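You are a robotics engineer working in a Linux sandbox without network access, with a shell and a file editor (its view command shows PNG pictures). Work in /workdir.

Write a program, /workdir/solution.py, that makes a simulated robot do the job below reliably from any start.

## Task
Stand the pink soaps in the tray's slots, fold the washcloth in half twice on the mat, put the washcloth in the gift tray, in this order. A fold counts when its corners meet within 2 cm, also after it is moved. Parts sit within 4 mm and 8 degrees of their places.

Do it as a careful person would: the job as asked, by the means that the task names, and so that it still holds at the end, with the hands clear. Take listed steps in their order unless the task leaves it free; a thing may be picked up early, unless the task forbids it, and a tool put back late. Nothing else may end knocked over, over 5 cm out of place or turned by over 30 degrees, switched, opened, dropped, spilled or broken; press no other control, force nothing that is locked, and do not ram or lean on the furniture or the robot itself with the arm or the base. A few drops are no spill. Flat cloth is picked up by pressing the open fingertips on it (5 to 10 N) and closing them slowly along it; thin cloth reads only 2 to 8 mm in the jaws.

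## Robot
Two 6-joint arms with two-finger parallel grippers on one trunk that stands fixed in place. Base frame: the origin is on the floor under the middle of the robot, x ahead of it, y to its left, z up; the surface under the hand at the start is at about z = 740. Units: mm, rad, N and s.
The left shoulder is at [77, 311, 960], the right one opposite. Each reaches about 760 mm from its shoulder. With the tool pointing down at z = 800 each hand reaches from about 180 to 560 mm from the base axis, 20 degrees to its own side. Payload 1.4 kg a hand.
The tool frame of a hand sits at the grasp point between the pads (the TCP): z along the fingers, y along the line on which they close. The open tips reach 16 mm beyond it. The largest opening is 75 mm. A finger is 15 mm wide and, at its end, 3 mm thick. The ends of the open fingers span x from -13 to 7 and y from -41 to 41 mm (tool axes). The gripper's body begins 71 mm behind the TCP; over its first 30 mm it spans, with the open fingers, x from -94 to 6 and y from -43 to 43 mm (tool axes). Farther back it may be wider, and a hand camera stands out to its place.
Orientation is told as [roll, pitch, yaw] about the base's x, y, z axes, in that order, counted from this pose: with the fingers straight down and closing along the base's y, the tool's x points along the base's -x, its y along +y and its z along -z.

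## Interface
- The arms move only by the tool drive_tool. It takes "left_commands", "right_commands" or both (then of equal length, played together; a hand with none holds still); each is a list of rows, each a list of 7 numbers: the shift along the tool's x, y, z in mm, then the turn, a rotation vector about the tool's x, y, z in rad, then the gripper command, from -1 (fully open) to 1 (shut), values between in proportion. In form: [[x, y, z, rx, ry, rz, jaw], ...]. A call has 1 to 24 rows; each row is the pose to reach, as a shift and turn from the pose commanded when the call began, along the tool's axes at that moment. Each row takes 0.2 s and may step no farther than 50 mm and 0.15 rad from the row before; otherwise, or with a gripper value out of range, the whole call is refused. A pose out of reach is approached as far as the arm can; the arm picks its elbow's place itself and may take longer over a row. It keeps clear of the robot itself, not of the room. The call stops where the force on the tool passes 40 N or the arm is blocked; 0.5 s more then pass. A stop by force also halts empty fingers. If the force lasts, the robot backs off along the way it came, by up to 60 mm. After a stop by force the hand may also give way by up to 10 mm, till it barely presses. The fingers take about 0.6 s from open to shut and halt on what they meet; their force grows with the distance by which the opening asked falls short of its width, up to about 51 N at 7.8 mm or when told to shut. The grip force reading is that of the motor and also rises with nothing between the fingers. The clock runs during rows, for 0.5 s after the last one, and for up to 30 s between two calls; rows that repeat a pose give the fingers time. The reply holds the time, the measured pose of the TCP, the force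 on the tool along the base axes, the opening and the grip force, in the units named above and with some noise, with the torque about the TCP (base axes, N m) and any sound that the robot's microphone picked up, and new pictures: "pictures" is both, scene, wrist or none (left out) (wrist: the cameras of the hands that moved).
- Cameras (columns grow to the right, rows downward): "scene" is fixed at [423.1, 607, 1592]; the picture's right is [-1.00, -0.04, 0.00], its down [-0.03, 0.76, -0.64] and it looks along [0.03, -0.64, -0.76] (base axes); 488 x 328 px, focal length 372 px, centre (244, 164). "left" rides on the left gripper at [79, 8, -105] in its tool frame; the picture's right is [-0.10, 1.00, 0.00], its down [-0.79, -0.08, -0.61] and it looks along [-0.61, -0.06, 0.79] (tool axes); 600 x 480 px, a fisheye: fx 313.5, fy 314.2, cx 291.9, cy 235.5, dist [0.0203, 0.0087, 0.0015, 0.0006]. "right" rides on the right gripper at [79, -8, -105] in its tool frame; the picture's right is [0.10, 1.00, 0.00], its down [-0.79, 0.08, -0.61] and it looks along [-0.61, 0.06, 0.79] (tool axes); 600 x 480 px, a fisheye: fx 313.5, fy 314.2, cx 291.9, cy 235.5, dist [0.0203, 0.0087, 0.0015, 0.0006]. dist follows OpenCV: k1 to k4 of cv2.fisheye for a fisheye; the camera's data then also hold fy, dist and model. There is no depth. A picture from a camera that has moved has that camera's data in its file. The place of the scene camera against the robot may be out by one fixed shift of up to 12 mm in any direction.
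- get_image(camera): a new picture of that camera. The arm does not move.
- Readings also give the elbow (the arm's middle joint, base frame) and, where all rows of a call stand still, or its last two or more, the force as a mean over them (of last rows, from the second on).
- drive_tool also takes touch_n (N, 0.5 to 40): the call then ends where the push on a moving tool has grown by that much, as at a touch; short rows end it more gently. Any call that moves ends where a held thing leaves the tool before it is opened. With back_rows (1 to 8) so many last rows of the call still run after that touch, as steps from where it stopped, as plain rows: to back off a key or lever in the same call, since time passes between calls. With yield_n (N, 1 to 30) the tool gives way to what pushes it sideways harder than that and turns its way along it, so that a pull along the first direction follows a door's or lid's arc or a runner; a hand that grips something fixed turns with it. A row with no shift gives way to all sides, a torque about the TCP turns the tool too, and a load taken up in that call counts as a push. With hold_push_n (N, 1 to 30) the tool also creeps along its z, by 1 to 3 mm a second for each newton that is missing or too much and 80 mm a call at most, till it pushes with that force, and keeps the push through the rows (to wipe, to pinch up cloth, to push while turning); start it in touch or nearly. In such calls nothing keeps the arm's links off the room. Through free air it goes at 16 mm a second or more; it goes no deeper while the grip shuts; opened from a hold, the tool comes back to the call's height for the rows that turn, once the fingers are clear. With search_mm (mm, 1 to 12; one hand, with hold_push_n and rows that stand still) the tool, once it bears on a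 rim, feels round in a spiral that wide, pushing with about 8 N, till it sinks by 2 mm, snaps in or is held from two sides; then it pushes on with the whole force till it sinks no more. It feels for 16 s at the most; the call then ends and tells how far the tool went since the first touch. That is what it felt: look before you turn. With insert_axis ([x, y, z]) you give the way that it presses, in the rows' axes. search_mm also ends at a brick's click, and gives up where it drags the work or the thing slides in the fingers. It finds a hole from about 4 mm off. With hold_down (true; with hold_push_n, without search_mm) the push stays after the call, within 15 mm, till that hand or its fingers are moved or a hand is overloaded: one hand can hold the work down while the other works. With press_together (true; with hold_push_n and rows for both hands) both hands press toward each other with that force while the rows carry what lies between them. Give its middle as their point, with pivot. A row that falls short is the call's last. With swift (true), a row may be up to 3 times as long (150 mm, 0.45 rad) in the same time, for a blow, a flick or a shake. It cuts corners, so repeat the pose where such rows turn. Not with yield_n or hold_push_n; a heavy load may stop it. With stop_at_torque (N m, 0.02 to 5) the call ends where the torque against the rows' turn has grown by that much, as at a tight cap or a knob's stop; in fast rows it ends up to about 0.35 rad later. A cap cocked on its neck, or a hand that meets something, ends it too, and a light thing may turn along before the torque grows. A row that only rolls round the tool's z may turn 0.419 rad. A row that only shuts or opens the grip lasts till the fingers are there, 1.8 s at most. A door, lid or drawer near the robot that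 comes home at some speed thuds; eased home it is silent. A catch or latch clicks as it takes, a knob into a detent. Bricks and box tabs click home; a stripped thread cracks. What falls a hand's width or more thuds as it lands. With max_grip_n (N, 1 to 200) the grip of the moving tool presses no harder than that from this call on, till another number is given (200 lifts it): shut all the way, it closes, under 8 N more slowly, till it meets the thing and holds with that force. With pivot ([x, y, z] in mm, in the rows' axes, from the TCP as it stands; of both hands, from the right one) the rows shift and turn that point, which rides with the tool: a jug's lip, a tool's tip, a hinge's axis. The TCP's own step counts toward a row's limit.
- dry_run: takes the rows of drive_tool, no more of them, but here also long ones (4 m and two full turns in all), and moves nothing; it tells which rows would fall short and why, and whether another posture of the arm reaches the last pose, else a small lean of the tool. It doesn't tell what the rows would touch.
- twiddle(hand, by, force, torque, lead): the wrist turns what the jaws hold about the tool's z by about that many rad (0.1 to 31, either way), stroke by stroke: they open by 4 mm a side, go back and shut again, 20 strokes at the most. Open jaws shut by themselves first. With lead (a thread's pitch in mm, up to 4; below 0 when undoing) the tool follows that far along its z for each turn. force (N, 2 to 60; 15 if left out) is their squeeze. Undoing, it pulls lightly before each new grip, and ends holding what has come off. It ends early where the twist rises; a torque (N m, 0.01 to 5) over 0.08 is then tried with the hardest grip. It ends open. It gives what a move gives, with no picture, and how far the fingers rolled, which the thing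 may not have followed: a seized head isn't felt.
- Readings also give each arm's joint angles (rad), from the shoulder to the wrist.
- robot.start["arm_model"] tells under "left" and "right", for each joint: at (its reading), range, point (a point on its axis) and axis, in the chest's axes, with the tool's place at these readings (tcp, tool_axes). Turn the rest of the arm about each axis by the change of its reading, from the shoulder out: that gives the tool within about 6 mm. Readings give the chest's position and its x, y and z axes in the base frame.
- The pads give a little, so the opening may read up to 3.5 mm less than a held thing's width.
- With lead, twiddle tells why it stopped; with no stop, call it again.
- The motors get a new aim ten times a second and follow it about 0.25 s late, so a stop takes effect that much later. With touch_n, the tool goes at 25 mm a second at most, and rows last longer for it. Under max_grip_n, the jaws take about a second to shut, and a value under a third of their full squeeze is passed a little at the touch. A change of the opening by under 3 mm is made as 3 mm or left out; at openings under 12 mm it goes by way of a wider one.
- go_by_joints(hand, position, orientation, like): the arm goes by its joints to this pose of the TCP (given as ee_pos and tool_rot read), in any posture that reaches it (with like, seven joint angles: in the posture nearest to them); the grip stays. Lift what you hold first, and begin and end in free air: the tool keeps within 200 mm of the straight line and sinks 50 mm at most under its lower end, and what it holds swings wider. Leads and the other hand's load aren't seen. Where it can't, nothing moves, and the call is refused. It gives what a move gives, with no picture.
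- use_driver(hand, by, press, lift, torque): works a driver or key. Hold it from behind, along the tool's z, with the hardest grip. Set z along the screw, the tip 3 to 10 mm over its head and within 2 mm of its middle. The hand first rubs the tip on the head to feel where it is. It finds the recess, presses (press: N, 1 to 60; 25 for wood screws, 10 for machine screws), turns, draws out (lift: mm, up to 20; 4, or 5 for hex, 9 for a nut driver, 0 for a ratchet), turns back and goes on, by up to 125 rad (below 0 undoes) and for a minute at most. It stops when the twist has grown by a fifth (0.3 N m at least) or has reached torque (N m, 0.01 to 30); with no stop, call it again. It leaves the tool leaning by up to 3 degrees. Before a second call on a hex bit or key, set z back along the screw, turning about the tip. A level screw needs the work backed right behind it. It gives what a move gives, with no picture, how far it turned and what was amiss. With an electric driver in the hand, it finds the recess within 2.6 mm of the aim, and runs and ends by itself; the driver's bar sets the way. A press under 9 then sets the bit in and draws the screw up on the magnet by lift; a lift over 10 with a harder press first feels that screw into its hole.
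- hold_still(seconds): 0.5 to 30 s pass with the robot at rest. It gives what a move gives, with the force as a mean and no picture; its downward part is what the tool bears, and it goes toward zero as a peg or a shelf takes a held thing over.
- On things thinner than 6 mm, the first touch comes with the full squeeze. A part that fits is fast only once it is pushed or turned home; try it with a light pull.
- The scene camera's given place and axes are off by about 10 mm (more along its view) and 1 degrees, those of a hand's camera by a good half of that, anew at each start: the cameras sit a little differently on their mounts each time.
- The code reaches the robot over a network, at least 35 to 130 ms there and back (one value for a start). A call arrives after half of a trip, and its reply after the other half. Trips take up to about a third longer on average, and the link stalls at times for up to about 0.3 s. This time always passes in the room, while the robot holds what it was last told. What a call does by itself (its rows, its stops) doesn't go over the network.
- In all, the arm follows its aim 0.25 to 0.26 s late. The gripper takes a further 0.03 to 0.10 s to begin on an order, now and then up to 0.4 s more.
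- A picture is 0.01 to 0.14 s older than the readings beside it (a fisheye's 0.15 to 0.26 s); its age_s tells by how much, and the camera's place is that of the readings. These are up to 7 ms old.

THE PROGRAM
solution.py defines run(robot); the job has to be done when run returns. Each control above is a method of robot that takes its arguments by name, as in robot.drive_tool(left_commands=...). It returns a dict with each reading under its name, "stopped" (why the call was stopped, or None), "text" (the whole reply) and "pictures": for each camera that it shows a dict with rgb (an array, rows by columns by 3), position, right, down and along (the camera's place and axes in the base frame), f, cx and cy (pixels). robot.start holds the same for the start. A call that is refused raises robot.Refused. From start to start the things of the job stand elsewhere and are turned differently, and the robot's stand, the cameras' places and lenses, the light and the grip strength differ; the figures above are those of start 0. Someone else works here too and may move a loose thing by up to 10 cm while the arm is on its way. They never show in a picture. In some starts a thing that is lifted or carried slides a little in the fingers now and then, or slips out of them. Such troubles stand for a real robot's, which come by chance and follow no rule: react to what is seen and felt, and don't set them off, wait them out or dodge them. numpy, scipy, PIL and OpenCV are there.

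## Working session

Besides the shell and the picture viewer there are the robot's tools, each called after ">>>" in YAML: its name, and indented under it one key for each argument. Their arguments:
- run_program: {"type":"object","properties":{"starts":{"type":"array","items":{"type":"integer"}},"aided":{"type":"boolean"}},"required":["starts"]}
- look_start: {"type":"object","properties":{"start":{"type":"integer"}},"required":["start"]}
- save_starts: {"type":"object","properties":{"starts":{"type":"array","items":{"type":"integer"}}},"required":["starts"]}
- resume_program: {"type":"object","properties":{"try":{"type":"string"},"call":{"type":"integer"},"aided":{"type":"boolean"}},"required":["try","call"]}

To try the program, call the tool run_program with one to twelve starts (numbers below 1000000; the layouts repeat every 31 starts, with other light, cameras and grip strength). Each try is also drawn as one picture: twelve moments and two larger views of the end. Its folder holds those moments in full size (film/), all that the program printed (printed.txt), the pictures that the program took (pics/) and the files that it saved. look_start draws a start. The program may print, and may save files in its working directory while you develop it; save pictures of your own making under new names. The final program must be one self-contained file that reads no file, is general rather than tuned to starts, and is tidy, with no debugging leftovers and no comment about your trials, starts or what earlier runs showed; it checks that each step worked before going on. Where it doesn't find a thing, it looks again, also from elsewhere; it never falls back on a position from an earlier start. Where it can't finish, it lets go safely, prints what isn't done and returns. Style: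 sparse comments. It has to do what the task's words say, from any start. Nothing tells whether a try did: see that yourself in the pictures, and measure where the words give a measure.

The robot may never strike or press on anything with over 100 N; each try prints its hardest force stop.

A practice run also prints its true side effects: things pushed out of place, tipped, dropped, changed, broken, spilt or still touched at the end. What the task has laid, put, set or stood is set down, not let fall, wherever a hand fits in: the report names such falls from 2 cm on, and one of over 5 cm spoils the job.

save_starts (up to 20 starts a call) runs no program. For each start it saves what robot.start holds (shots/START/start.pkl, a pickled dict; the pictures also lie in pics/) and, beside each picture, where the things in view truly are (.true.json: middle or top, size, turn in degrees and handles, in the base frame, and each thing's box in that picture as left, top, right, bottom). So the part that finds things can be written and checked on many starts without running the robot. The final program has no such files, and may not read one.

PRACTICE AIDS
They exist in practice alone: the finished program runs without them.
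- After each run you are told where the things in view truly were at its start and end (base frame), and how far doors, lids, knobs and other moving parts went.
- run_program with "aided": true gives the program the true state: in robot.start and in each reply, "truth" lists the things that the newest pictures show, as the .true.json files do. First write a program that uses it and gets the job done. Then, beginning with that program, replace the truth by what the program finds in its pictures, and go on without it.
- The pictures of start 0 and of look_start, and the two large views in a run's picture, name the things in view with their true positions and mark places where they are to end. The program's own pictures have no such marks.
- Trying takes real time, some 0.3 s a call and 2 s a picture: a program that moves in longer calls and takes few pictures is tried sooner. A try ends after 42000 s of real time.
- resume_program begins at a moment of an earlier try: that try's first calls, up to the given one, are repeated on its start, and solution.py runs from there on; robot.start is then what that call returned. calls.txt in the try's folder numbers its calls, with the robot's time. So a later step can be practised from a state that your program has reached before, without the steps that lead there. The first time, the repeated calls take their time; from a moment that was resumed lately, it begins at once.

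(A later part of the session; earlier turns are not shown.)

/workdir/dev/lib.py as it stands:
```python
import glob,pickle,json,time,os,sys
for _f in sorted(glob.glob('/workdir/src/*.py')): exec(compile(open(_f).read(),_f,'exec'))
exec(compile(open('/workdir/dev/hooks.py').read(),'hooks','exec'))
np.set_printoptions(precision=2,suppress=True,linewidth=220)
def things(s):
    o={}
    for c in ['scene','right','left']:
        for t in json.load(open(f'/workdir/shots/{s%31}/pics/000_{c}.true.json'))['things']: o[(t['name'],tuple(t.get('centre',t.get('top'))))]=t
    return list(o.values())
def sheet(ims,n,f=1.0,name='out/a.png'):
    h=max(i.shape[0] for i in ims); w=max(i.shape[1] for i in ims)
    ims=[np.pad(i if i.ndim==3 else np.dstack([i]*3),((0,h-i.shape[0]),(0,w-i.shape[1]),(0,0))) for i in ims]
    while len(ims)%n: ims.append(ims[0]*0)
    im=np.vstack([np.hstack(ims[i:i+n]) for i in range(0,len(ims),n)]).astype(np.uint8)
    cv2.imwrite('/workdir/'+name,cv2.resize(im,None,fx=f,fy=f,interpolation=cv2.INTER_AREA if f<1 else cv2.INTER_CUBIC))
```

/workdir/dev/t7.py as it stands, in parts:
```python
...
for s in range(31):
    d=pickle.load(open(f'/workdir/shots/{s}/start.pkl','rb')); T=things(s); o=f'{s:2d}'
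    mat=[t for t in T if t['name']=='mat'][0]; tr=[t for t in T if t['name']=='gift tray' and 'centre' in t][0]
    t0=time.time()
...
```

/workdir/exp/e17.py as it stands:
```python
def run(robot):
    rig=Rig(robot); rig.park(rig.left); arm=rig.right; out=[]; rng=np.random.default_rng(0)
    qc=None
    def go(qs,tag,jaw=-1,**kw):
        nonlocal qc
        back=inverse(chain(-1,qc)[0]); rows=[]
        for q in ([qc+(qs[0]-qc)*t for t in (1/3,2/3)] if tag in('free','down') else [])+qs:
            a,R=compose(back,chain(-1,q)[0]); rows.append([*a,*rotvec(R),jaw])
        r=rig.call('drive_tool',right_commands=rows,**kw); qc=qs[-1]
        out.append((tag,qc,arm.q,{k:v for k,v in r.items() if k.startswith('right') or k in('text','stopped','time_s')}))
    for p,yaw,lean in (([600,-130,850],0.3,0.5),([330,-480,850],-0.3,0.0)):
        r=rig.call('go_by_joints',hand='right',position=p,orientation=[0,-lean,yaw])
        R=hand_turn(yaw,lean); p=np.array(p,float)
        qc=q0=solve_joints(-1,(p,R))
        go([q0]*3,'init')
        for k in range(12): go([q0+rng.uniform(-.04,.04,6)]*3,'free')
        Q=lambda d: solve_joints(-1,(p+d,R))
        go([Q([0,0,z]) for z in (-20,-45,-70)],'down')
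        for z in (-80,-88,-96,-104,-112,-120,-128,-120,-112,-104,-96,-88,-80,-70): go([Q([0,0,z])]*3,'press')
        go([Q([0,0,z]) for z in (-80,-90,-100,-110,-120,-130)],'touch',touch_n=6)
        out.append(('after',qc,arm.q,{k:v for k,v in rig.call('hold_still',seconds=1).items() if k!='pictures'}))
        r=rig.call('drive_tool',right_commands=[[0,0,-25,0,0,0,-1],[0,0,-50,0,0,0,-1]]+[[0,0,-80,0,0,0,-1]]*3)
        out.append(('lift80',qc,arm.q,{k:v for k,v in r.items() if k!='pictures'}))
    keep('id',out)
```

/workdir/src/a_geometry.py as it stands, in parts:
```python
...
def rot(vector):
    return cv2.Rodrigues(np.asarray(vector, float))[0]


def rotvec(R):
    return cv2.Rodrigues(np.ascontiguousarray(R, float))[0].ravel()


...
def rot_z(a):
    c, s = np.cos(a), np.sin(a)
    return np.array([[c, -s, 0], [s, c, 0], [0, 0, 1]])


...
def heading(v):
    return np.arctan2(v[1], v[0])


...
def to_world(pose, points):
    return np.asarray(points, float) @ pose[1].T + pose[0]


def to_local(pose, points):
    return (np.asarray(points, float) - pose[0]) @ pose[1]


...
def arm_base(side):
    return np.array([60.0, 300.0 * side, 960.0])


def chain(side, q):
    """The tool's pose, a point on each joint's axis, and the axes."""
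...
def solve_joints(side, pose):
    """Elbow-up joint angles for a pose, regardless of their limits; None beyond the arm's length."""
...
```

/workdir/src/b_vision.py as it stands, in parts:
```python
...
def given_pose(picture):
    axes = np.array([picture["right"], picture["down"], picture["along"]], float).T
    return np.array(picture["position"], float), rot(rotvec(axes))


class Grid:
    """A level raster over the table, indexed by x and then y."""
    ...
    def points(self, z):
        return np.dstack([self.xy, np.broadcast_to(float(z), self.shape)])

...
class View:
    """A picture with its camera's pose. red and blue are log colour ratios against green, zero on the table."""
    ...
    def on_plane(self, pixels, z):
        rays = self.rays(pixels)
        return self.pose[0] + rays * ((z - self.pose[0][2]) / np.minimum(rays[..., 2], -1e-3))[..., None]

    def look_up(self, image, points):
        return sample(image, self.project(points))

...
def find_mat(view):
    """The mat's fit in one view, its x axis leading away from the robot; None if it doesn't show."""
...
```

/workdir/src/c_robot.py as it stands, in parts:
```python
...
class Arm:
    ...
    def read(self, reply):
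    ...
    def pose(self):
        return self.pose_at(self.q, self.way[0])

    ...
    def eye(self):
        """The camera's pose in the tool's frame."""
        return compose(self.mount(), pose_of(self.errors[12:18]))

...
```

```bash
cd /workdir; cat > dev/t10.py <<'EOF'
exec(open('/workdir/dev/lib.py').read())
out=pickle.load(open(glob.glob('runs/030_start0/k*_id.pkl')[0],'rb'))
print(out[1][3]['text'])
np.set_printoptions(precision=1)
A=[];B=[]
for tag,qc,q,r in out:
    (p,R),pts,ax=chain(-1,q); J=np.vstack([np.cross(ax,p-pts).T/1000,ax.T])
    F=np.array(r.get('right_mean force',r['right_force'])); M=np.array(r['right_moment'])
    tau=-J.T@np.r_[F,M]
    print('%6s'%tag,(qc-q)*1e3,np.round(tau,2).tolist(),'dp',chain(-1,qc)[0][0]-p,'F',F,'p',p)
    if tag in('free','press'): A.append(qc-q);B.append(tau)
A=np.array(A);B=np.array(B)
for j in range(6):
    c=np.polyfit(A[:,j],B[:,j],1); print(j,c.round(2).tolist(),np.std(B[:,j]-np.polyval(c,A[:,j])))
EOF
python3 dev/t10.py
```

```text
time_s: 6.3
left_ee_pos: [239.1, 386.6, 1000.8]
left_tool_rot: [-0.003, -0.154, 0.45]
left_force: [0.6, 1.2, 0.3]
left_mean force: [1.14, 1.56, 1.03]
left_moment: [0.05, -0.05, 0.0]
left_width: 75.0
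left_gripper_force: 0.1
left_joint angles: [-0.452, -0.25, 0.0, 1.944, 1.293, 1.566, -0.002]
left_elbow: [18.8, 279.8, 1215.9]
right_ee_pos: [614.0, -123.2, 864.7]
right_tool_rot: [-0.004, -0.569, 0.275]
right_force: [1.3, 0.6, -1.3]
right_mean force: [2.45, 0.38, -1.13]
right_moment: [-0.01, 0.0, 0.02]
right_width: 75.0
right_gripper_force: 0.0
right_joint angles: [0.314, 0.969, 0.0, 0.916, 0.689, 1.595, 0.031]
right_elbow: [286.1, -226.9, 1109.9]
right joints allow a turn about the tool's z of: [1.92, -2.094]
chest position: [0.0, -0.1, 960.0]
chest axes: [[1.0, 0.0, 0.0], [0.0, 1.0, 0.0], [0.0, 0.0, 1.0]]
  init [ 0.5  3.4  9.4 -5.2  2.6 -4.2] [0.15, 0.65, 0.77, 0.51, -0.01, -0.04] dp [-1.4 -0.8 -4.5] F [2.  0.4 0.8] p [ 601.4 -129.2  854.5]
  free [  2.8 -11.6 -14.    0.3   3.3   6.4] [0.2, -0.4, 0.21, 0.45, -0.06, 0.03] dp [ 3.7  2.7 11.4] F [ 2.5  0.4 -1.1] p [ 614.  -123.2  864.7]
  free [ 1.  12.7 -0.5 -0.8  2.  -5.4] [-0.12, -0.02, -0.56, -0.61, 0.1, -0.04] dp [-1.1 -0.4 -6.6] F [-2.8 -0.7  0.6] p [ 590.8 -134.1  843.2]
  free [  1.2 -21.7   7.3 -12.8   3.6   6. ] [0.24, -0.13, 0.49, 0.6, -0.06, 0.04] dp [ 2.9  1.4 10.5] F [ 3.1  0.6 -0.7] p [ 598.3 -118.8  856. ]
  free [-2.2  8.6  5.5  0.6 -5.8  4.7] [-0.07, 0.06, -0.25, -0.33, 0.01, 0.01] dp [-2.1 -0.7 -6.9] F [-1.4 -0.3  0.4] p [ 621.5 -134.8  875.6]
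  free [ 4.7  0.8  0.   6.1 -1.4  4.8] [0.15, 0.27, 0.48, 0.4, -0.09, 0.07] dp [-2.4  2.4 -0.8] F [1.6 0.1 0.1] p [ 583.9 -135.   840.5]
  free [ 3.3  3.   2.3 -0.4 -2.8 -7.3] [0.1, -0.99, -1.79, -1.51, -0.06, -0.01] dp [-1.3  1.7 -2.4] F [-6.  -2.1 -0.7] p [ 603.  -123.2  865.5]
  free [-2.9 13.   2.4 -0.1 -0.8 -2.7] [-0.38, 0.46, 0.19, -0.03, 0.13, -0.01] dp [-1.8 -2.3 -7.7] F [-0.5  0.5  1. ] p [ 592.4 -133.   830.5]
  free [  0.5 -20.2  -5.9   1.2  -5.3   7.8] [0.14, -1.23, -1.07, -0.53, -0.11, 0.08] dp [ 2.8  2.5 12.8] F [-1.7 -0.9 -2. ] p [ 591.1 -125.7  844.8]
  free [-3.5  9.3 10.7 -5.   8.4 -6.3] [-0.02, 0.82, 0.49, 0.1, 0.01, -0.05] dp [-1.8 -4.3 -8.1] F [0.1 0.1 1.5] p [ 604.7 -151.3  837.8]
  free [  1.4 -18.4  -4.4   2.2  -8.4  -3. ] [0.1, -0.52, 0.4, 0.72, -0.05, -0.01] dp [ 1.8  2.7 11.3] F [ 3.6  1.  -1.6] p [ 598.3 -138.3  853.5]
  free [  3.4 -12.6   4.3  -4.9  -2.1   4.5] [0.36, -0.63, -0.44, -0.18, -0.13, 0.07] dp [0.4 2.7 5.9] F [-0.1 -0.7 -1. ] p [ 608.6 -131.1  867.8]
  free [-2.7  9.5  8.1 -6.6  3.8  2.2] [0.03, -0.45, -1.32, -1.26, 0.02, 0.02] dp [-1.1 -2.5 -7.4] F [-5.3 -1.6  0.4] p [ 610.9 -139.1  844. ]
  down [ 4.1 17.4  5.2 -2.7 -2.1 -5.7] [-0.46, 1.26, 1.0, 0.45, 0.13, -0.12] dp [ -4.5   1.1 -11. ] F [1.  1.3 1.9] p [ 604.5 -131.1  791. ]
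 press [ 2.7 12.5  8.  -7.3 -2.3 -7.1] [0.11, 0.49, -0.15, -0.37, -0.06, 0.01] dp [-3.5  0.6 -8.8] F [-1.9 -0.8  1.6] p [ 603.5 -130.6  778.8]
 press [ 3.2 10.8 11.  -8.6 -2.3 -5.4] [0.13, 0.63, 0.09, -0.2, -0.02, -0.03] dp [-4.   0.8 -8.7] F [-1.1 -0.5  1.6] p [ 604.  -130.8  770.7]
 press [ 2.9 14.4  4.1 -5.7 -2.4 -7. ] [0.2, 0.67, -0.19, -0.5, -0.05, -0.02] dp [-3.3  0.8 -8.7] F [-2.4 -1.1  2.3] p [ 603.3 -130.8  762.7]
 press [  2.8  28.6   7.4 -22.7  -2.2  -5.5] [0.23, 1.66, 0.1, -0.63, -0.01, 0.01] dp [ -3.4   0.7 -16.2] F [-3.7 -1.6  4.6] p [ 603.4 -130.7  762.2]
 press [  4.1  42.8  10.  -38.7   2.3  -4. ] [0.23, 2.23, -0.91, -1.81, 0.15, 0.03] dp [ -3.7   0.7 -23.5] F [-9.9 -3.7  7.9] p [ 603.7 -130.7  761.5]
 press [  4.1  58.   11.3 -56.    4.2  -4.2] [0.66, 3.87, 0.45, -1.2, 0.11, 0.0] dp [ -3.5   0.4 -30.9] F [-7.7 -3.8 10.2] p [ 603.5 -130.4  760.9]
 press [  6.7  73.2  11.4 -71.5  13.4  -2.5] [0.44, 4.54, -0.01, -1.96, 0.27, 0.05] dp [ -3.5   0.4 -38.1] F [-11.4  -4.8  13. ] p [ 603.5 -130.4  760.1]
 press [  6.6  57.3  11.2 -54.9  13.8  -2.5] [0.51, 4.67, 1.85, -0.18, 0.17, -0.01] dp [ -3.5   0.3 -30.6] F [-3.2 -2.2 10.1] p [ 603.5 -130.3  760.6]
 press [  6.8  41.7  10.8 -39.1  13.7  -2.4] [0.69, 3.51, 1.34, -0.17, 0.09, 0.04] dp [ -3.5   0.4 -23.2] F [-2.6 -2.3  7.6] p [ 603.5 -130.4  761.2]
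 press [  6.9  26.9   8.7 -22.5  13.7  -2.4] [0.48, 2.46, 1.19, 0.12, 0.11, 0.01] dp [ -3.5   0.5 -15.7] F [-0.7 -1.3  4.9] p [ 603.5 -130.5  761.7]
 press [ 7.2 12.5  5.6 -4.8 13.3 -2.3] [0.29, 0.75, 0.15, -0.16, 0.05, 0.01] dp [-3.6  0.7 -8.3] F [-1.1 -1.   1.8] p [ 603.6 -130.7  762.3]
 press [ 6.9 -1.2  1.  14.3 13.4 -2.2] [0.46, 0.75, 1.28, 0.95, -0.03, 0.0] dp [-3.7  0.5 -0.8] F [ 4.2  0.4 -0.1] p [ 603.7 -130.5  762.8]
 press [  6.7 -14.   -3.6  26.8  11.5  -2.1] [0.3, -0.23, 0.51, 0.63, -0.01, 0.0] dp [-2.8  1.   6.7] F [ 3.   0.4 -1.6] p [ 602.8 -131.   763.3]
 press [  3.9 -19.8  -9.7   9.3   9.4  -2. ] [0.3, -1.08, -0.29, 0.2, -0.06, 0.03] dp [ 4.2  1.9 13.1] F [ 1.6 -0.1 -2.6] p [ 595.8 -131.9  766.9]
 touch [  4.3  82.8  10.8 -74.4  11.   -2.2] [0.18, 0.39, 0.23, 0.06, -0.01, -0.01] dp [ -4.4  -0.8 -42.9] F [ 0.1 -0.3  0.7] p [ 604.4 -129.2  762.9]
 after [  4.3  82.8  10.8 -74.4  11.   -2.2] [0.17, 0.18, 0.07, -0.01, -0.04, 0.04] dp [ -4.4  -0.8 -42.9] F [-0.1 -0.4  0.4] p [ 604.4 -129.2  762.9]
lift80 [   5.3  348.  -225.8 -105.2   11.3   -2.1] [0.09, 0.26, 1.11, 0.92, -0.05, 0.03] dp [  32.1   11.  -106.5] F [ 3.9  1.  -0.6] p [ 567.9 -141.   826.5]
  init [-145.2  -21.7   41.2   64.5   71.6   42.9] [-0.23, -0.12, -0.24, -0.13, 0.11, -0.0] dp [-52.9 -39.1   1.3] F [-0.3  0.8 -0.2] p [ 382.9 -440.9  848.7]
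  free [-150.6   -3.1   44.3   58.6   77.4   56.9] [-0.91, 0.66, -0.12, -0.47, 0.12, 0.1] dp [-55.5 -39.7  -4.7] F [-1.1  2.7  2.4] p [ 382.  -439.8  843.5]
  free [-136.2  -33.4   42.8   67.2   63.5   40.8] [0.16, 0.33, 1.41, 1.07, -0.04, 0.06] dp [-49.1 -36.1   5.2] F [ 3.9 -2.1 -0.6] p [ 379.6 -430.1  842. ]
  free [-148.8  -16.8   45.2   62.3   51.1   38. ] [-0.12, -0.21, -1.12, -0.88, 0.04, -0.1] dp [-51.6 -34.7   0.2] F [-3.1  1.9  0.6] p [ 369.5 -433.3  842.8]
  free [-135.3   -7.1   33.    64.4   64.2   42.7] [0.2, -0.59, -1.58, -1.07, -0.05, -0.03] dp [-49.1 -37.   -0.9] F [-4.3  1.2 -0.3] p [ 384.3 -438.8  848.4]
  free [-170.3  -14.4   67.1   70.3   54.3   31.6] [-0.98, 0.78, 0.88, 0.32, 0.47, -0.13] dp [-65.3 -35.7  -3.3] F [2.5 2.1 1.8] p [ 372.  -440.6  838.2]
  free [-131.3  -18.1   34.6   55.8   57.9   51.2] [0.27, -0.55, -1.24, -0.79, -0.1, 0.0] dp [-45.1 -35.3   1.7] F [-3.3  0.5 -0.5] p [ 381.9 -437.   841.5]
  free [-180.7  -32.6   55.2   40.4   73.3   28.6] [-1.6, 0.17, 0.42, 0.18, 0.79, -0.2] dp [-58.9 -50.5   1.7] F [3.  3.6 0.4] p [ 383.  -445.4  839.6]
  free [-133.   -36.2   47.7   63.5   67.    39.3] [0.15, 0.31, 1.36, 1.05, -0.05, 0.08] dp [-51.1 -34.7   5.1] F [ 3.6 -2.1 -0.7] p [ 378.8 -443.1  837.2]
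  free [-152.1  -37.2   46.8   75.2   52.1   43.5] [-0.29, 0.22, 1.23, 1.01, 0.08, 0.04] dp [-54.4 -34.9   6.1] F [ 3.9 -0.8 -0.9] p [ 372.1 -439.3  838.8]
  free [-131.6  -25.5   28.9   62.7   69.1   45.8] [0.15, -0.52, -0.42, -0.06, -0.06, 0.06] dp [-46.2 -39.6   3.8] F [-0.5 -0.4 -1.4] p [ 395.5 -441.   858.5]
  free [-136.5   -3.3   41.3   70.6   71.2   47.5] [-0.11, 0.38, 0.16, -0.05, 0.02, 0.04] dp [-54.8 -36.6  -5.1] F [-0.3  0.3  1.1] p [ 393.2 -443.4  856.8]
  free [-133.9  -18.9   44.7   69.1   63.3   33.6] [0.13, 0.34, 0.72, 0.45, -0.02, 0.02] dp [-52.5 -34.9  -0. ] F [ 1.6 -1.   0.4] p [ 384.5 -439.2  853.1]
  down [-153.8  -22.    77.    38.3   66.4   37.6] [-0.19, -0.1, -1.55, -1.22, 0.05, 0.01] dp [-61.4 -38.1  -4.4] F [-4.7  2.3  2.1] p [ 391.4 -441.9  784.4]
 press [-152.8  -25.    84.6   28.6   67.8   36.9] [-0.26, 0.58, -0.04, -0.33, 0.06, 0.05] dp [-61.7 -37.9  -4.5] F [-0.9  0.9  2.3] p [ 391.7 -442.1  774.5]
 press [-153.8  -29.2   89.7   27.9   69.9   35.9] [-0.15, 0.37, -0.21, -0.37, 0.02, 0.05] dp [-63.1 -38.1  -3.7] F [-1.2  0.7  1.9] p [ 393.1 -441.9  765.7]
 press [-156.3  -26.8   93.4   24.6   70.    32. ] [-0.2, 0.69, 0.31, -0.06, 0.02, 0.08] dp [-64.8 -38.6  -4.8] F [-0.   0.3  2. ] p [ 394.8 -441.4  758.8]
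 press [-157.7   -7.9   95.6    5.1   66.1   25.4] [-0.19, 1.56, -0.33, -0.99, -0.11, -0.0] dp [-65.  -38.6 -11.7] F [-3.4  1.8  6.6] p [ 395.  -441.4  757.7]
 press [-159.5   10.   101.   -19.7   59.2   20.2] [-0.31, 2.74, -0.2, -1.47, -0.16, -0.07] dp [-65.  -38.3 -18.9] F [-4.6  2.8 11. ] p [ 395.  -441.7  756.9]
 press [-164.2   27.1  108.   -47.1   49.5   14.9] [-0.57, 4.0, 0.63, -1.34, -0.26, -0.09] dp [-65.3 -38.5 -26.2] F [-3.8  3.3 14.1] p [ 395.3 -441.5  756.2]
 press [-169.4   44.3  112.8  -71.4   36.8    8. ] [-0.66, 5.24, 0.83, -1.79, -0.4, -0.16] dp [-65.6 -38.5 -33.1] F [-4.8  4.2 18.6] p [ 395.6 -441.5  755.1]
 press [-169.4   22.7  112.4  -49.6   36.8    8. ] [-0.84, 4.64, 1.67, -0.8, -0.27, -0.15] dp [-65.6 -38.5 -25.6] F [-1.1  3.1 14.6] p [ 395.6 -441.5  755.6]
 press [-169.     1.8  110.6  -26.4   36.6    8.2] [-1.01, 3.86, 2.06, -0.11, -0.09, -0.09] dp [-65.5 -38.3 -18. ] F [ 1.4  2.5 10.9] p [ 395.5 -441.7  756. ]
 press [-168.7  -18.4  107.8   -3.    38.1    8.2] [-0.79, 2.52, 1.73, 0.23, -0.01, -0.11] dp [-65.6 -38.5 -10.5] F [2.3 1.5 6.4] p [ 395.6 -441.5  756.5]
 press [-164.6  -32.2   96.7   26.5   48.9   14.9] [-0.63, 1.67, 2.12, 0.98, 0.1, -0.07] dp [-65.3 -38.6  -3.6] F [4.6 0.1 2.4] p [ 395.3 -441.4  757.6]
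 press [-160.8  -48.4   86.5   44.3   51.4   16.8] [-0.35, 0.28, 1.46, 1.1, 0.06, 0.01] dp [-62.  -38.8   3.7] F [ 4.4 -0.8 -1.7] p [ 392.  -441.2  758.3]
 press [-156.2  -48.6   79.3   44.1   53.7   22.3] [-0.36, -0.07, 1.02, 0.91, 0.1, 0.01] dp [-58.7 -38.6   4.7] F [ 3.6 -0.5 -2.2] p [ 388.7 -441.4  765.3]
 press [-154.2  -47.6   71.3   46.5   55.5   24.1] [-0.28, -0.28, 0.51, 0.59, 0.12, 0.02] dp [-56.3 -39.1   5.4] F [ 2.3 -0.2 -2.1] p [ 386.3 -440.9  774.6]
 touch [-157.1   67.7   99.6  -88.6   62.6   27.1] [-0.28, -0.2, -0.38, -0.24, 0.15, -0.06] dp [-61.2 -39.3 -39. ] F [-0.5  1.1  0. ] p [ 391.2 -440.7  759. ]
 after [-157.1   67.7   99.6  -88.6   62.6   27.1] [-0.08, 0.16, 0.25, 0.12, 0.04, 0.02] dp [-61.2 -39.3 -39. ] F [ 0.6 -0.1  0.2] p [ 391.2 -440.7  759. ]
lift80 [-146.8  229.6  154.9 -329.1   62.4   34.1] [-0.26, -0.71, -0.56, -0.08, 0.15, -0.11] dp [ -50.   -39.7 -109.8] F [-0.   1.  -1.9] p [ 380.  -440.3  829.8]
0 [4.19, 0.24] 0.3251084466583808
1 [41.54, 1.07] 1.1830066655666822
2 [9.09, -0.05] 0.8502133672627609
3 [11.08, -0.3] 0.6734276471355268
4 [0.8, -0.01] 0.16835768183796124
5 [0.4, -0.01] 0.06502430970341187
```

```bash
cd /workdir; cat runs/030_start0/log.txt | cut -c1-400; cat > dev/t10.py <<'EOF'
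exec(open('/workdir/dev/lib.py').read())
out=pickle.load(open(glob.glob('runs/030_start0/k*_id.pkl')[0],'rb'))
n=[i for i,o in enumerate(out) if o[0]=='init'][1]
for name,part in (('a',out[:n]),('b',out[n:])):
    rows=[];Y=[]
    if name=='b':
        # true command offset: constant tool-frame transform
        q0=part[0][1]; 
        off=np.mean([chain(-1,o[2])[0][0]-chain(-1,o[1])[0][0] for o in part if o[0]=='free'],0)
        Roff=rot(np.mean([rotvec(chain(-1,o[2])[0][1]@chain(-1,o[1])[0][1].T) for o in part if o[0]=='free'],0)); print(off,rotvec(Roff))
    for tag,qc,q,r in part:
        if tag not in('free','press'): continue
        if name=='b':
            P=chain(-1,qc)[0]; qc=solve_joints(-1,(P[0]+off,Roff@P[1]))
        (p,R),pts,ax=chain(-1,q); J=np.vstack([np.cross(ax,p-pts).T/1000,ax.T])
        W=np.r_[r.get('right_mean force',r['right_force']),r['right_moment']]
        rows.append(-np.linalg.inv(J.T)*(qc-q)); Y.append(W)
        print(tag,((qc-q)*1e3).round(0),W,(rows[-1]@[80,80,80,10,10,10]).round(2))
    rows=np.array(rows);Y=np.array(Y); S=np.eye(6)
    for it in range(5):
        L=np.linalg.cholesky(np.linalg.inv(S)).T
        K=np.linalg.lstsq(np.vstack([L@r for r in rows]),np.concatenate([L@y for y in Y]),rcond=None)[0]
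        e=Y-rows@K; S=e.T@e/len(e)+1e-6*np.eye(6)
    print(name,K,np.sqrt(np.diag(S)))
EOF
python3 dev/t10.py
```

```text
[34 44s]   ! ["stopped in row 4 (right hand): the force on the tool changed by as much as was asked; the commanded pose now lies on the row's line, as far along as the tool got"]
[37 49s]   ! ['the right forearm leant on something, up to 34 N', 'stops so far: 1', 'stopped (right hand): the arm was blocked; the commanded pose is now the measured one']
[66 90s]   ! ['stops so far: 1', "stopped in row 4 (right hand): the force on the tool changed by as much as was asked; the commanded pose now lies on the row's line, as far along as the tool got"]
free [  3. -12. -14.   0.   3.   6.] [ 2.45  0.38 -1.13 -0.01  0.    0.02] [-6.46 -2.71 -3.94  0.67 -1.83  0.13]
free [ 1. 13. -0. -1.  2. -5.] [-2.8  -0.66  0.55  0.08  0.    0.01] [-5.99 -2.03  0.59  0.5  -1.35  0.01]
free [  1. -22.   7. -13.   4.   6.] [ 3.06  0.55 -0.72 -0.02  0.05  0.02] [16.16  5.31  1.17 -1.29  3.94 -0.03]
free [-2.  9.  6.  1. -6.  5.] [-1.43 -0.32  0.4  -0.02  0.04  0.01] [ 0.64  0.52  1.69 -0.21  0.28 -0.02]
free [ 5.  1.  0.  6. -1.  5.] [ 1.57  0.13  0.09 -0.04 -0.05  0.04] [-0.34 -0.96 -0.14  0.16 -0.17  0.07]
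free [ 3.  3.  2. -0. -3. -7.] [-6.   -2.08 -0.73 -0.02 -0.02 -0.03] [ 0.68 -0.14  0.7   0.01  0.21 -0.06]
free [-3. 13.  2. -0. -1. -3.] [-0.53  0.5   0.97  0.01  0.02  0.03] [-3.76 -0.67  1.36  0.17 -0.78 -0.04]
free [  0. -20.  -6.   1.  -5.   8.] [-1.72 -0.89 -1.98 -0.06 -0.08  0.03] [ 4.1   1.15 -2.38 -0.3   0.77  0.07]
free [-3.  9. 11. -5.  8. -6.] [ 0.08  0.13  1.54  0.01  0.04 -0.04] [ 4.9   1.99  2.92 -0.38  1.44 -0.08]
free [  1. -18.  -4.   2.  -8.  -3.] [ 3.63  0.96 -1.63 -0.02  0.03 -0.03] [ 4.54  1.26 -1.92 -0.31  0.88 -0.06]
free [  3. -13.   4.  -5.  -2.   5.] [-0.05 -0.72 -1.03 -0.04  0.02  0.03] [10.14  2.47  1.   -0.68  2.42  0.09]
free [-3. 10.  8. -7.  4.  2.] [-5.3  -1.64  0.38  0.02  0.02  0.02] [ 2.91  1.2   2.51 -0.31  0.94  0.02]
press [ 3. 12.  8. -7. -2. -7.] [-1.92 -0.78  1.6  -0.03  0.01 -0.01] [ 1.59  0.21  2.45 -0.13  0.62 -0.06]
press [ 3. 11. 11. -9. -2. -5.] [-1.13 -0.54  1.65  0.01  0.05 -0.03] [ 4.51  1.02  2.43 -0.33  1.3  -0.05]
press [ 3. 14.  4. -6. -2. -7.] [-2.44 -1.07  2.3  -0.01  0.07 -0.03] [-1.92 -0.92  2.42  0.13 -0.21 -0.06]
press [  3.  29.   7. -23.  -2.  -6.] [-3.67 -1.61  4.59  0.04  0.09  0.02] [-3.92 -1.55  5.06  0.16 -0.31 -0.04]
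press [  4.  43.  10. -39.   2.  -4.] [-9.91 -3.73  7.86  0.21  0.06  0.12] [-6.37 -2.58  7.64  0.3  -0.52 -0.  ]
press [  4.  58.  11. -56.   4.  -4.] [-7.65 -3.8  10.23  0.28  0.16  0.11] [-10.1   -3.75  10.33   0.47  -1.01   0.  ]
press [  7.  73.  11. -71.  13.  -2.] [-11.44  -4.79  13.02   0.32   0.25   0.22] [-14.73  -5.69  12.95   0.83  -1.72   0.06]
press [  7.  57.  11. -55.  14.  -2.] [-3.24 -2.17 10.07  0.27  0.21  0.12] [-9.86 -4.18 10.21  0.6  -0.96  0.07]
press [  7.  42.  11. -39.  14.  -2.] [-2.6  -2.34  7.62  0.26  0.13  0.14] [-5.19 -2.77  7.54  0.39 -0.24  0.09]
press [  7.  27.   9. -22.  14.  -2.] [-0.67 -1.3   4.92  0.23  0.11  0.11] [-2.09 -1.84  4.88  0.29  0.12  0.09]
press [ 7. 13.  6. -5. 13. -2.] [-1.12 -1.    1.83  0.14  0.03  0.06] [ 0.09 -1.21  2.22  0.26  0.25  0.1 ]
press [ 7. -1.  1. 14. 13. -2.] [ 4.16  0.39 -0.13  0.12  0.02  0.03] [ 0.85 -0.93 -0.46  0.32  0.04  0.1 ]
press [  7. -14.  -4.  27.  11.  -2.] [ 3.03  0.36 -1.6   0.1  -0.03  0.02] [ 1.58 -0.65 -2.85  0.34 -0.09  0.08]
press [  4. -20. -10.   9.   9.  -2.] [ 1.62 -0.09 -2.59  0.04 -0.02  0.02] [ 0.   -0.67 -3.59  0.31 -0.32  0.05]
a [51.2  49.14 14.95 21.11  5.31  4.89] [3.11 1.15 1.16 0.23 0.63 0.05]
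[52.8  37.5  -0.83] [ 0.02 -0.11  0.19]
free [-5. 16.  1. -3. 13. 15.] [-1.05  2.69  2.43 -0.25  0.01  0.19] [-3.42  2.09  2.27 -0.37 -0.92  0.16]
free [ 9. -8. -9.  4.  2. -1.] [ 3.89 -2.06 -0.57  0.04 -0.01 -0.01] [-2.29 -1.03 -2.46  0.15 -0.49 -0.08]
free [  3.   6.  -6.   6. -11.  -0.] [-3.11  1.87  0.61 -0.04  0.   -0.04] [-4.31  1.21 -0.29 -0.46 -1.02 -0.07]
free [  7.  14. -15.   1.   3.  -3.] [-4.31  1.22 -0.3   0.03 -0.02  0.  ] [-10.09   2.65  -0.64  -0.7   -2.42  -0.01]
free [-14.  -0.  26.  13.  -9.  -4.] [ 2.49  2.11  1.77 -0.03 -0.03 -0.03] [11.21 -1.58  3.19  0.42  2.43  0.06]
free [ 11.   7. -17.  -5.  -4.   7.] [-3.34  0.54 -0.47  0.03 -0.01  0.01] [-9.43  1.37 -1.41 -0.5  -2.11 -0.04]
free [-37. -20.  26. -27.   5. -13.] [ 3.02  3.65  0.44  0.08  0.11 -0.02] [18.91  0.28  2.12  0.6   4.55  0.11]
free [ 11. -17.   7.  -3.   4.  -2.] [ 3.65 -2.11 -0.69  0.02 -0.03  0.  ] [ 6.25 -5.21 -1.22  1.15  1.63 -0.12]
free [ -2. -17.   3.  14. -12.   6.] [ 3.85 -0.82 -0.91 -0.07 -0.02  0.01] [ 5.13 -2.07 -2.33  0.37  1.23  0.07]
free [  3.   1. -15.  -8.   2.  -1.] [-0.46 -0.38 -1.4   0.02  0.    0.04] [-6.44  2.12 -2.21 -0.49 -1.48 -0.03]
free [ 3. 19. -2.  3.  7.  3.] [-0.33  0.31  1.05 -0.03 -0.06  0.05] [-5.94  1.73  1.69 -0.42 -1.51  0.03]
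free [  9.   3.  -0.   3.   1. -10.] [ 1.55 -1.01  0.41  0.04 -0.03 -0.02] [-1.47 -1.13  0.22  0.18 -0.35 -0.13]
press [ -9. -10.  45. -33.   3.  -5.] [-0.92  0.92  2.33 -0.03  0.    0.09] [21.5  -7.34  2.38  2.03  5.44  0.1 ]
press [-10. -15.  50. -33.   5.  -6.] [-1.16  0.69  1.86 -0.01  0.01  0.08] [24.82 -8.55  1.24  2.36  6.26  0.13]
press [-13. -13.  54. -36.   5. -10.] [-0.03  0.34  2.05 -0.04  0.    0.09] [26.37 -8.5   1.4   2.4   6.65  0.12]
press [-14.   5.  57. -55.   1. -17.] [-3.38  1.84  6.58 -0.19  0.    0.05] [24.07 -6.97  5.56  2.08  6.19  0.04]
press [-16.  23.  62. -80.  -6. -22.] [-4.61  2.81 10.98 -0.28  0.06  0.02] [23.48 -6.11  9.86  1.92  6.19 -0.03]
press [ -20.   39.   70. -107.  -16.  -27.] [-3.77  3.28 14.11 -0.48  0.08  0.  ] [24.06 -5.   14.16  1.73  6.48 -0.1 ]
press [ -26.   56.   75. -131.  -28.  -34.] [-4.85  4.15 18.58 -0.62  0.16 -0.05] [23.75 -3.29 18.22  1.39  6.53 -0.21]
press [ -26.   35.   74. -109.  -28.  -34.] [-1.13  3.15 14.62 -0.58  0.17 -0.06] [27.48 -4.81 13.52  1.69  7.34 -0.22]
press [-25.  15.  72. -87. -29. -34.] [ 1.38  2.46 10.89 -0.48  0.15 -0.01] [30.41 -6.11  8.82  1.93  7.95 -0.25]
press [-25.  -5.  69. -63. -27. -34.] [ 2.32  1.54  6.44 -0.33  0.15 -0.06] [32.8  -7.15  4.24  2.12  8.42 -0.25]
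press [-21. -18.  58. -34. -16. -27.] [ 4.62  0.12  2.39 -0.18  0.08 -0.06] [29.81 -7.18  0.36  2.06  7.5  -0.14]
press [-17. -34.  47. -17. -14. -25.] [ 4.38 -0.77 -1.74 -0.1   0.04 -0.01] [28.13 -7.47 -3.67  2.05  7.02 -0.13]
press [-12. -33.  40. -17. -12. -20.] [ 3.63 -0.46 -2.25 -0.07  0.03  0.  ] [24.64 -7.3  -3.47  1.96  6.2  -0.09]
press [-10. -32.  31. -16. -10. -18.] [ 2.3  -0.19 -2.07 -0.01  0.    0.02] [20.79 -6.19 -3.14  1.67  5.24 -0.08]
b [ 31.06  53.81 -18.7   25.46  10.62   1.79] [2.5  0.98 1.99 0.29 0.78 0.07]
```

```bash
cd /workdir; cat > dev/t11.py <<'EOF'
exec(open('/workdir/dev/lib.py').read())
out=np.array(pickle.load(open('runs/006_start12/k001_id.pkl','rb')))*1e3
ims=[]
for part in (out[:86],out[86:]):
    for j in range(6):
        im=np.full((260,260,3),255,np.uint8); P=lambda x,y:(int(130+3.2*x),int(130-3.2*y))
        cv2.line(im,P(-40,-40),P(40,40),(200,200,200)); d=part[:46,:,j]
        for a,b in zip(d,d[1:]): cv2.line(im,P(*a),P(*b),(0,0,255)); cv2.circle(im,P(*b),2,(0,0,0),-1)
        cv2.putText(im,'j%d'%(j+1),(5,20),0,0.6,(0,0,0)); ims.append(im)
    print('dither residuals'); print(part[71::2,1].round(1))
sheet(ims,6,0.9)
for s in range(31):
    st=pickle.load(open(f'shots/{s}/start.pkl','rb')) if s==0 else None
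    if st: 
        pic=st['pictures']['scene']; v=View(pic,given_pose(pic)); print(v.on_plane([[100,78],[260,82],[0,205]],740))
EOF
python3 dev/t11.py; python3 - <<'EOF'
exec(open('/workdir/dev/lib.py').read())
ims=[]
for s in range(31):
    im=cv2.imread(f'/workdir/shots/{s}/pics/000_scene.png'); im=np.clip(im*(180/np.percentile(im,85)),0,255).astype(np.uint8); cv2.putText(im,str(s),(5,30),0,1,(0,0,255),2); ims.append(im)
sheet(ims,6,0.6,'out/b.png')
EOF
```

```text
dither residuals
[[-0.2  6.4 -2.   0.6  0.1  1.1]
 [-1.2 -5.9  0.1  2.3  0.3  0.8]
 [-1.3  0.5 -1.6  2.4 -1.6  0.8]
 [ 1.5  5.9 -7.8  4.4  0.1  1.2]
 [ 0.7  4.6  7.  -4.5 -0.   1. ]
 [ 0.5  0.8  4.7  0.2  0.5  0.9]
 [ 1.1  8.  -4.1  5.4 -0.1 -0.9]
 [ 1.7 -0.6  6.6 -2.7  1.6  1.3]]
dither residuals
[[ -0.3  -0.4   5.4  -4.5   2.4   0. ]
 [  1.4  12.8 -24.9  10.7  -1.6  -1.6]
 [  2.9  -1.2  11.3  -9.2   4.5   0.2]
 [  1.8   2.2   9.4  -4.7   4.1   1.5]
 [ -0.8  -0.3  14.   -4.8  -1.8   1.3]
 [ -0.2   4.8  13.7  -8.2  -0.   -3.6]
 [ -0.3   6.7   0.9  -2.2   0.2   3.2]
 [  0.1   5.4   1.9  -3.2   0.1   0. ]]
[[1002.96 -508.22  740.  ]
 [ 407.48 -507.44  740.  ]
 [1113.86   62.31  740.  ]]
```

View /workdir/out/a.png

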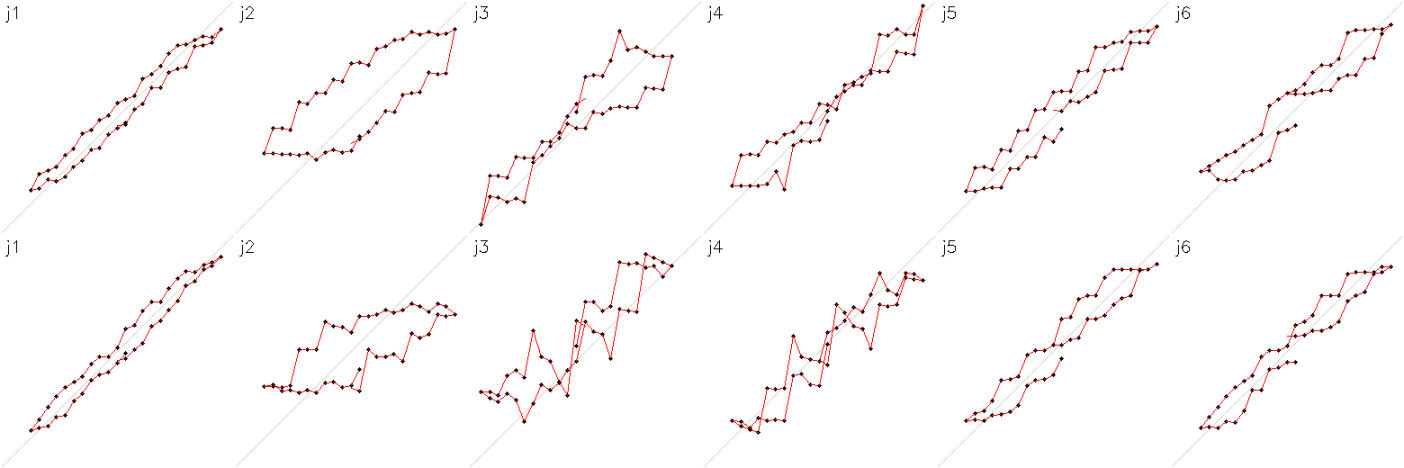

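View /workdir/out/b.png

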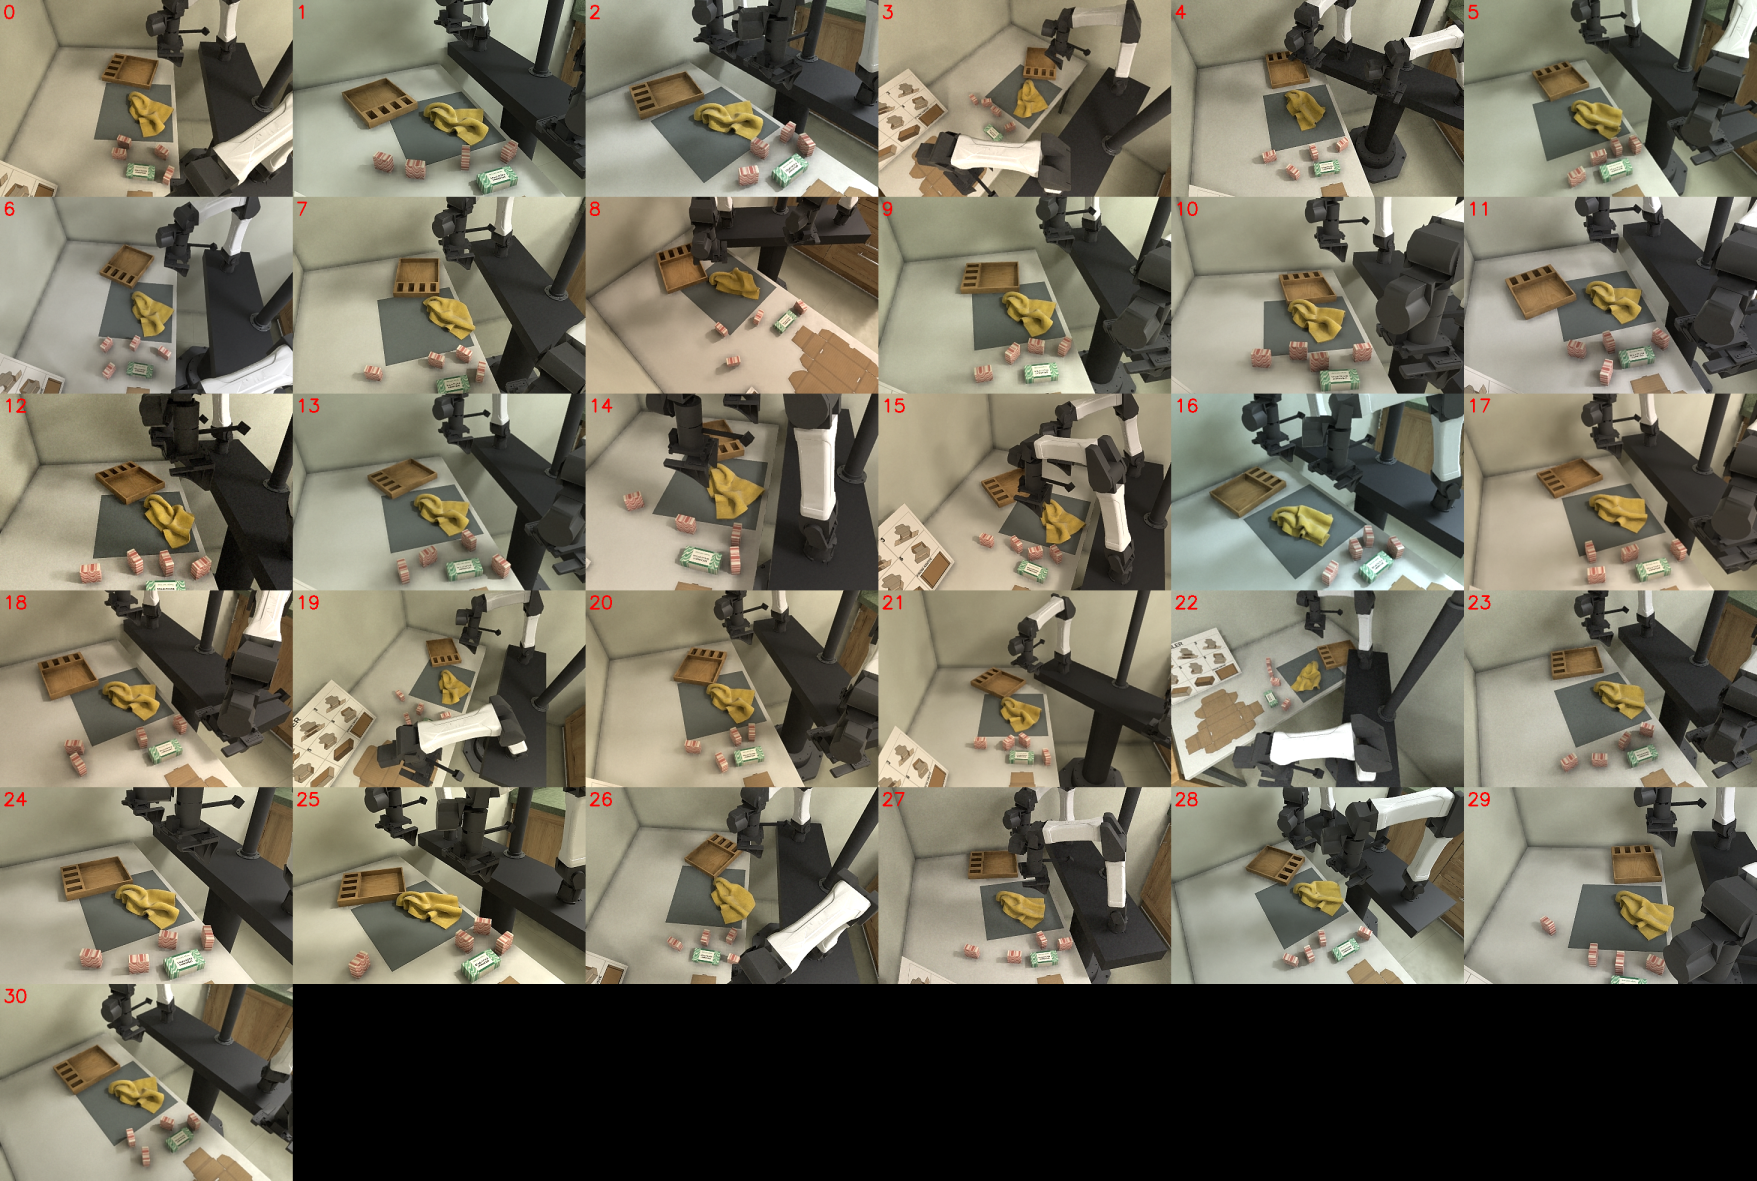

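```bash
cd /workdir; cat > dev/t12.py <<'EOF'
exec(open('/workdir/dev/lib.py').read())
ims=[]
for s in range(31):
    st=pickle.load(open(f'shots/{s}/start.pkl','rb')); pic=st['pictures']['scene']; v=View(pic,given_pose(pic))
    fit=find_mat(v); T=things(s); m=[t for t in T if t['name']=='mat'][0]; M=np.array(m['top']),rot_z(np.radians(m['yaw']+90))
    tr=[t for t in T if t['name']=='gift tray' and 'centre' in t][0]; P=np.array(tr['centre']),rot_z(np.radians(tr['yaw']))
    c=to_local(M,to_world(P,np.array([[1,1,0],[1,-1,0],[-1,1,0],[-1,-1,0]])*[130,104,0]))
    g=Grid((100,-100),np.array([500,600]),3); 
    if fit is None: print(s,'nofit'); continue
    im=v.look_up(v.grey/v.level,to_world(fit.pose,g.points(-2))); ims.append(np.where(im>0,im,np.nan))
    prof=cv2.GaussianBlur(im,(0,0),1.5)[170:260].mean(0); k=np.argmin((prof-cv2.blur(prof[None],(31,1))[0])[40:110])+40
    print(s,m['top'][:2],m['yaw'],'fit yaw %.0f'%np.degrees(heading(fit.pose[1][:,0])),'tray min y %.0f'%c[:,1].min(),'wall %.0f'%(g.origin[1]+3*k),'right start',np.round(to_local(M,st['right_ee_pos'])), 'base',np.round(to_local(M,arm_base(-1))))
im=np.nan_to_num(np.nanmedian(ims,0))
im=cv2.cvtColor(np.uint8(np.clip(im*220,0,255)),cv2.COLOR_GRAY2BGR)[::-1,::-1].copy()
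for y in range(-600,500,100): cv2.putText(im,str(y),(int((500-y)/3)-10,12),0,0.3,(0,0,255)); cv2.line(im,(int((500-y)/3),14),(int((500-y)/3),22),(0,0,255))
for x in range(-400,600,100): cv2.putText(im,str(x),(0,int((600-x)/3)),0,0.3,(0,0,255))
sheet([im],1,2)
EOF
python3 dev/t12.py 2>/dev/null
```

```text
0 [488.0, -40.0] -90.0 fit yaw -0 tray min y -385 wall -475 right start [-180.  -85.  245.] base [-428. -260.  218.]
1 [388.0, 10.0] -90.0 fit yaw -0 tray min y -372 wall -472 right start [-125.  -86.  276.] base [-328. -310.  218.]
2 [438.0, -40.0] -90.0 fit yaw 0 tray min y -402 wall -472 right start [-124.  -76.  220.] base [-378. -260.  218.]
3 [488.0, -40.0] -90.0 fit yaw -0 tray min y -418 wall -475 right start [-147. -159.  220.] base [-428. -260.  218.]
4 [423.0, -338.0] -135.0 fit yaw -46 tray min y -465 wall -472 right start [-74. -70. 266.] base [-284. -230.  218.]
5 [488.0, 10.0] -90.0 fit yaw 0 tray min y -443 wall -475 right start [-177. -130.  245.] base [-428. -310.  218.]
6 [488.0, -90.0] -90.0 fit yaw 0 tray min y -436 wall -475 right start [-197.  -72.  248.] base [-428. -210.  218.]
7 [488.0, -90.0] -90.0 fit yaw 0 tray min y -418 wall -472 right start [-190.  -58.  240.] base [-428. -210.  218.]
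8 [387.0, -303.0] -135.0 fit yaw -45 tray min y -433 wall -472 right start [ 20. -70. 220.] base [-233. -229.  218.]
9 [488.0, 10.0] -90.0 fit yaw 0 tray min y -356 wall -472 right start [-221.  -70.  247.] base [-428. -310.  218.]
10 [438.0, -40.0] -90.0 fit yaw -1 tray min y -387 wall -475 right start [-138. -108.  220.] base [-378. -260.  218.]
11 [388.0, -40.0] -90.0 fit yaw -0 tray min y -280 wall -475 right start [-68. -52. 220.] base [-328. -260.  218.]
12 [438.0, 10.0] -90.0 fit yaw 1 tray min y -421 wall -475 right start [-122. -109.  220.] base [-378. -310.  218.]
13 [488.0, -40.0] -90.0 fit yaw 1 tray min y -430 wall -475 right start [-185. -102.  220.] base [-428. -260.  218.]
14 [388.0, 10.0] -90.0 fit yaw -1 tray min y -418 wall -472 right start [-125.  -88.  247.] base [-328. -310.  218.]
15 [388.0, 10.0] -90.0 fit yaw -1 tray min y -303 wall -445 right start [ -66. -100.  220.] base [-328. -310.  218.]
16 [388.0, -40.0] -90.0 fit yaw -1 tray min y -433 wall -475 right start [ -38. -143.  220.] base [-328. -260.  218.]
17 [388.0, 10.0] -90.0 fit yaw -0 tray min y -446 wall -478 right start [ -73. -117.  220.] base [-328. -310.  218.]
18 [388.0, 10.0] -90.0 fit yaw 1 tray min y -384 wall -475 right start [-140. -122.  282.] base [-328. -310.  218.]
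19 [488.0, -40.0] -90.0 fit yaw 1 tray min y -429 wall -475 right start [-136. -140.  220.] base [-428. -260.  218.]
20 [488.0, 10.0] -90.0 fit yaw -0 tray min y -418 wall -472 right start [-178. -130.  221.] base [-428. -310.  218.]
21 [423.0, -338.0] -135.0 fit yaw -45 tray min y -426 wall -481 right start [-96. -75. 220.] base [-284. -230.  218.]
22 [387.0, -303.0] -135.0 fit yaw -46 tray min y -403 wall -475 right start [  31. -120.  246.] base [-233. -229.  218.]
23 [438.0, -40.0] -90.0 fit yaw -1 tray min y -451 wall -472 right start [-103. -166.  220.] base [-378. -260.  218.]
24 [438.0, -40.0] -90.0 fit yaw -1 tray min y -312 wall -472 right start [-132.  -92.  264.] base [-378. -260.  218.]
25 [438.0, -40.0] -90.0 fit yaw 0 tray min y -397 wall -472 right start [ -93. -156.  220.] base [-378. -260.  218.]
26 [488.0, 10.0] -90.0 fit yaw 0 tray min y -418 wall -472 right start [-222.  -74.  248.] base [-428. -310.  218.]
27 [388.0, 10.0] -90.0 fit yaw -0 tray min y -443 wall -472 right start [ -85. -143.  220.] base [-328. -310.  218.]
28 [438.0, 10.0] -90.0 fit yaw 0 tray min y -453 wall -472 right start [-123. -117.  220.] base [-378. -310.  218.]
29 [488.0, 10.0] -90.0 fit yaw 0 tray min y -460 wall -472 right start [-182. -141.  254.] base [-428. -310.  218.]
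30 [488.0, -90.0] -90.0 fit yaw 0 tray min y -368 wall -472 right start [-140.  -96.  220.] base [-428. -210.  218.]
```

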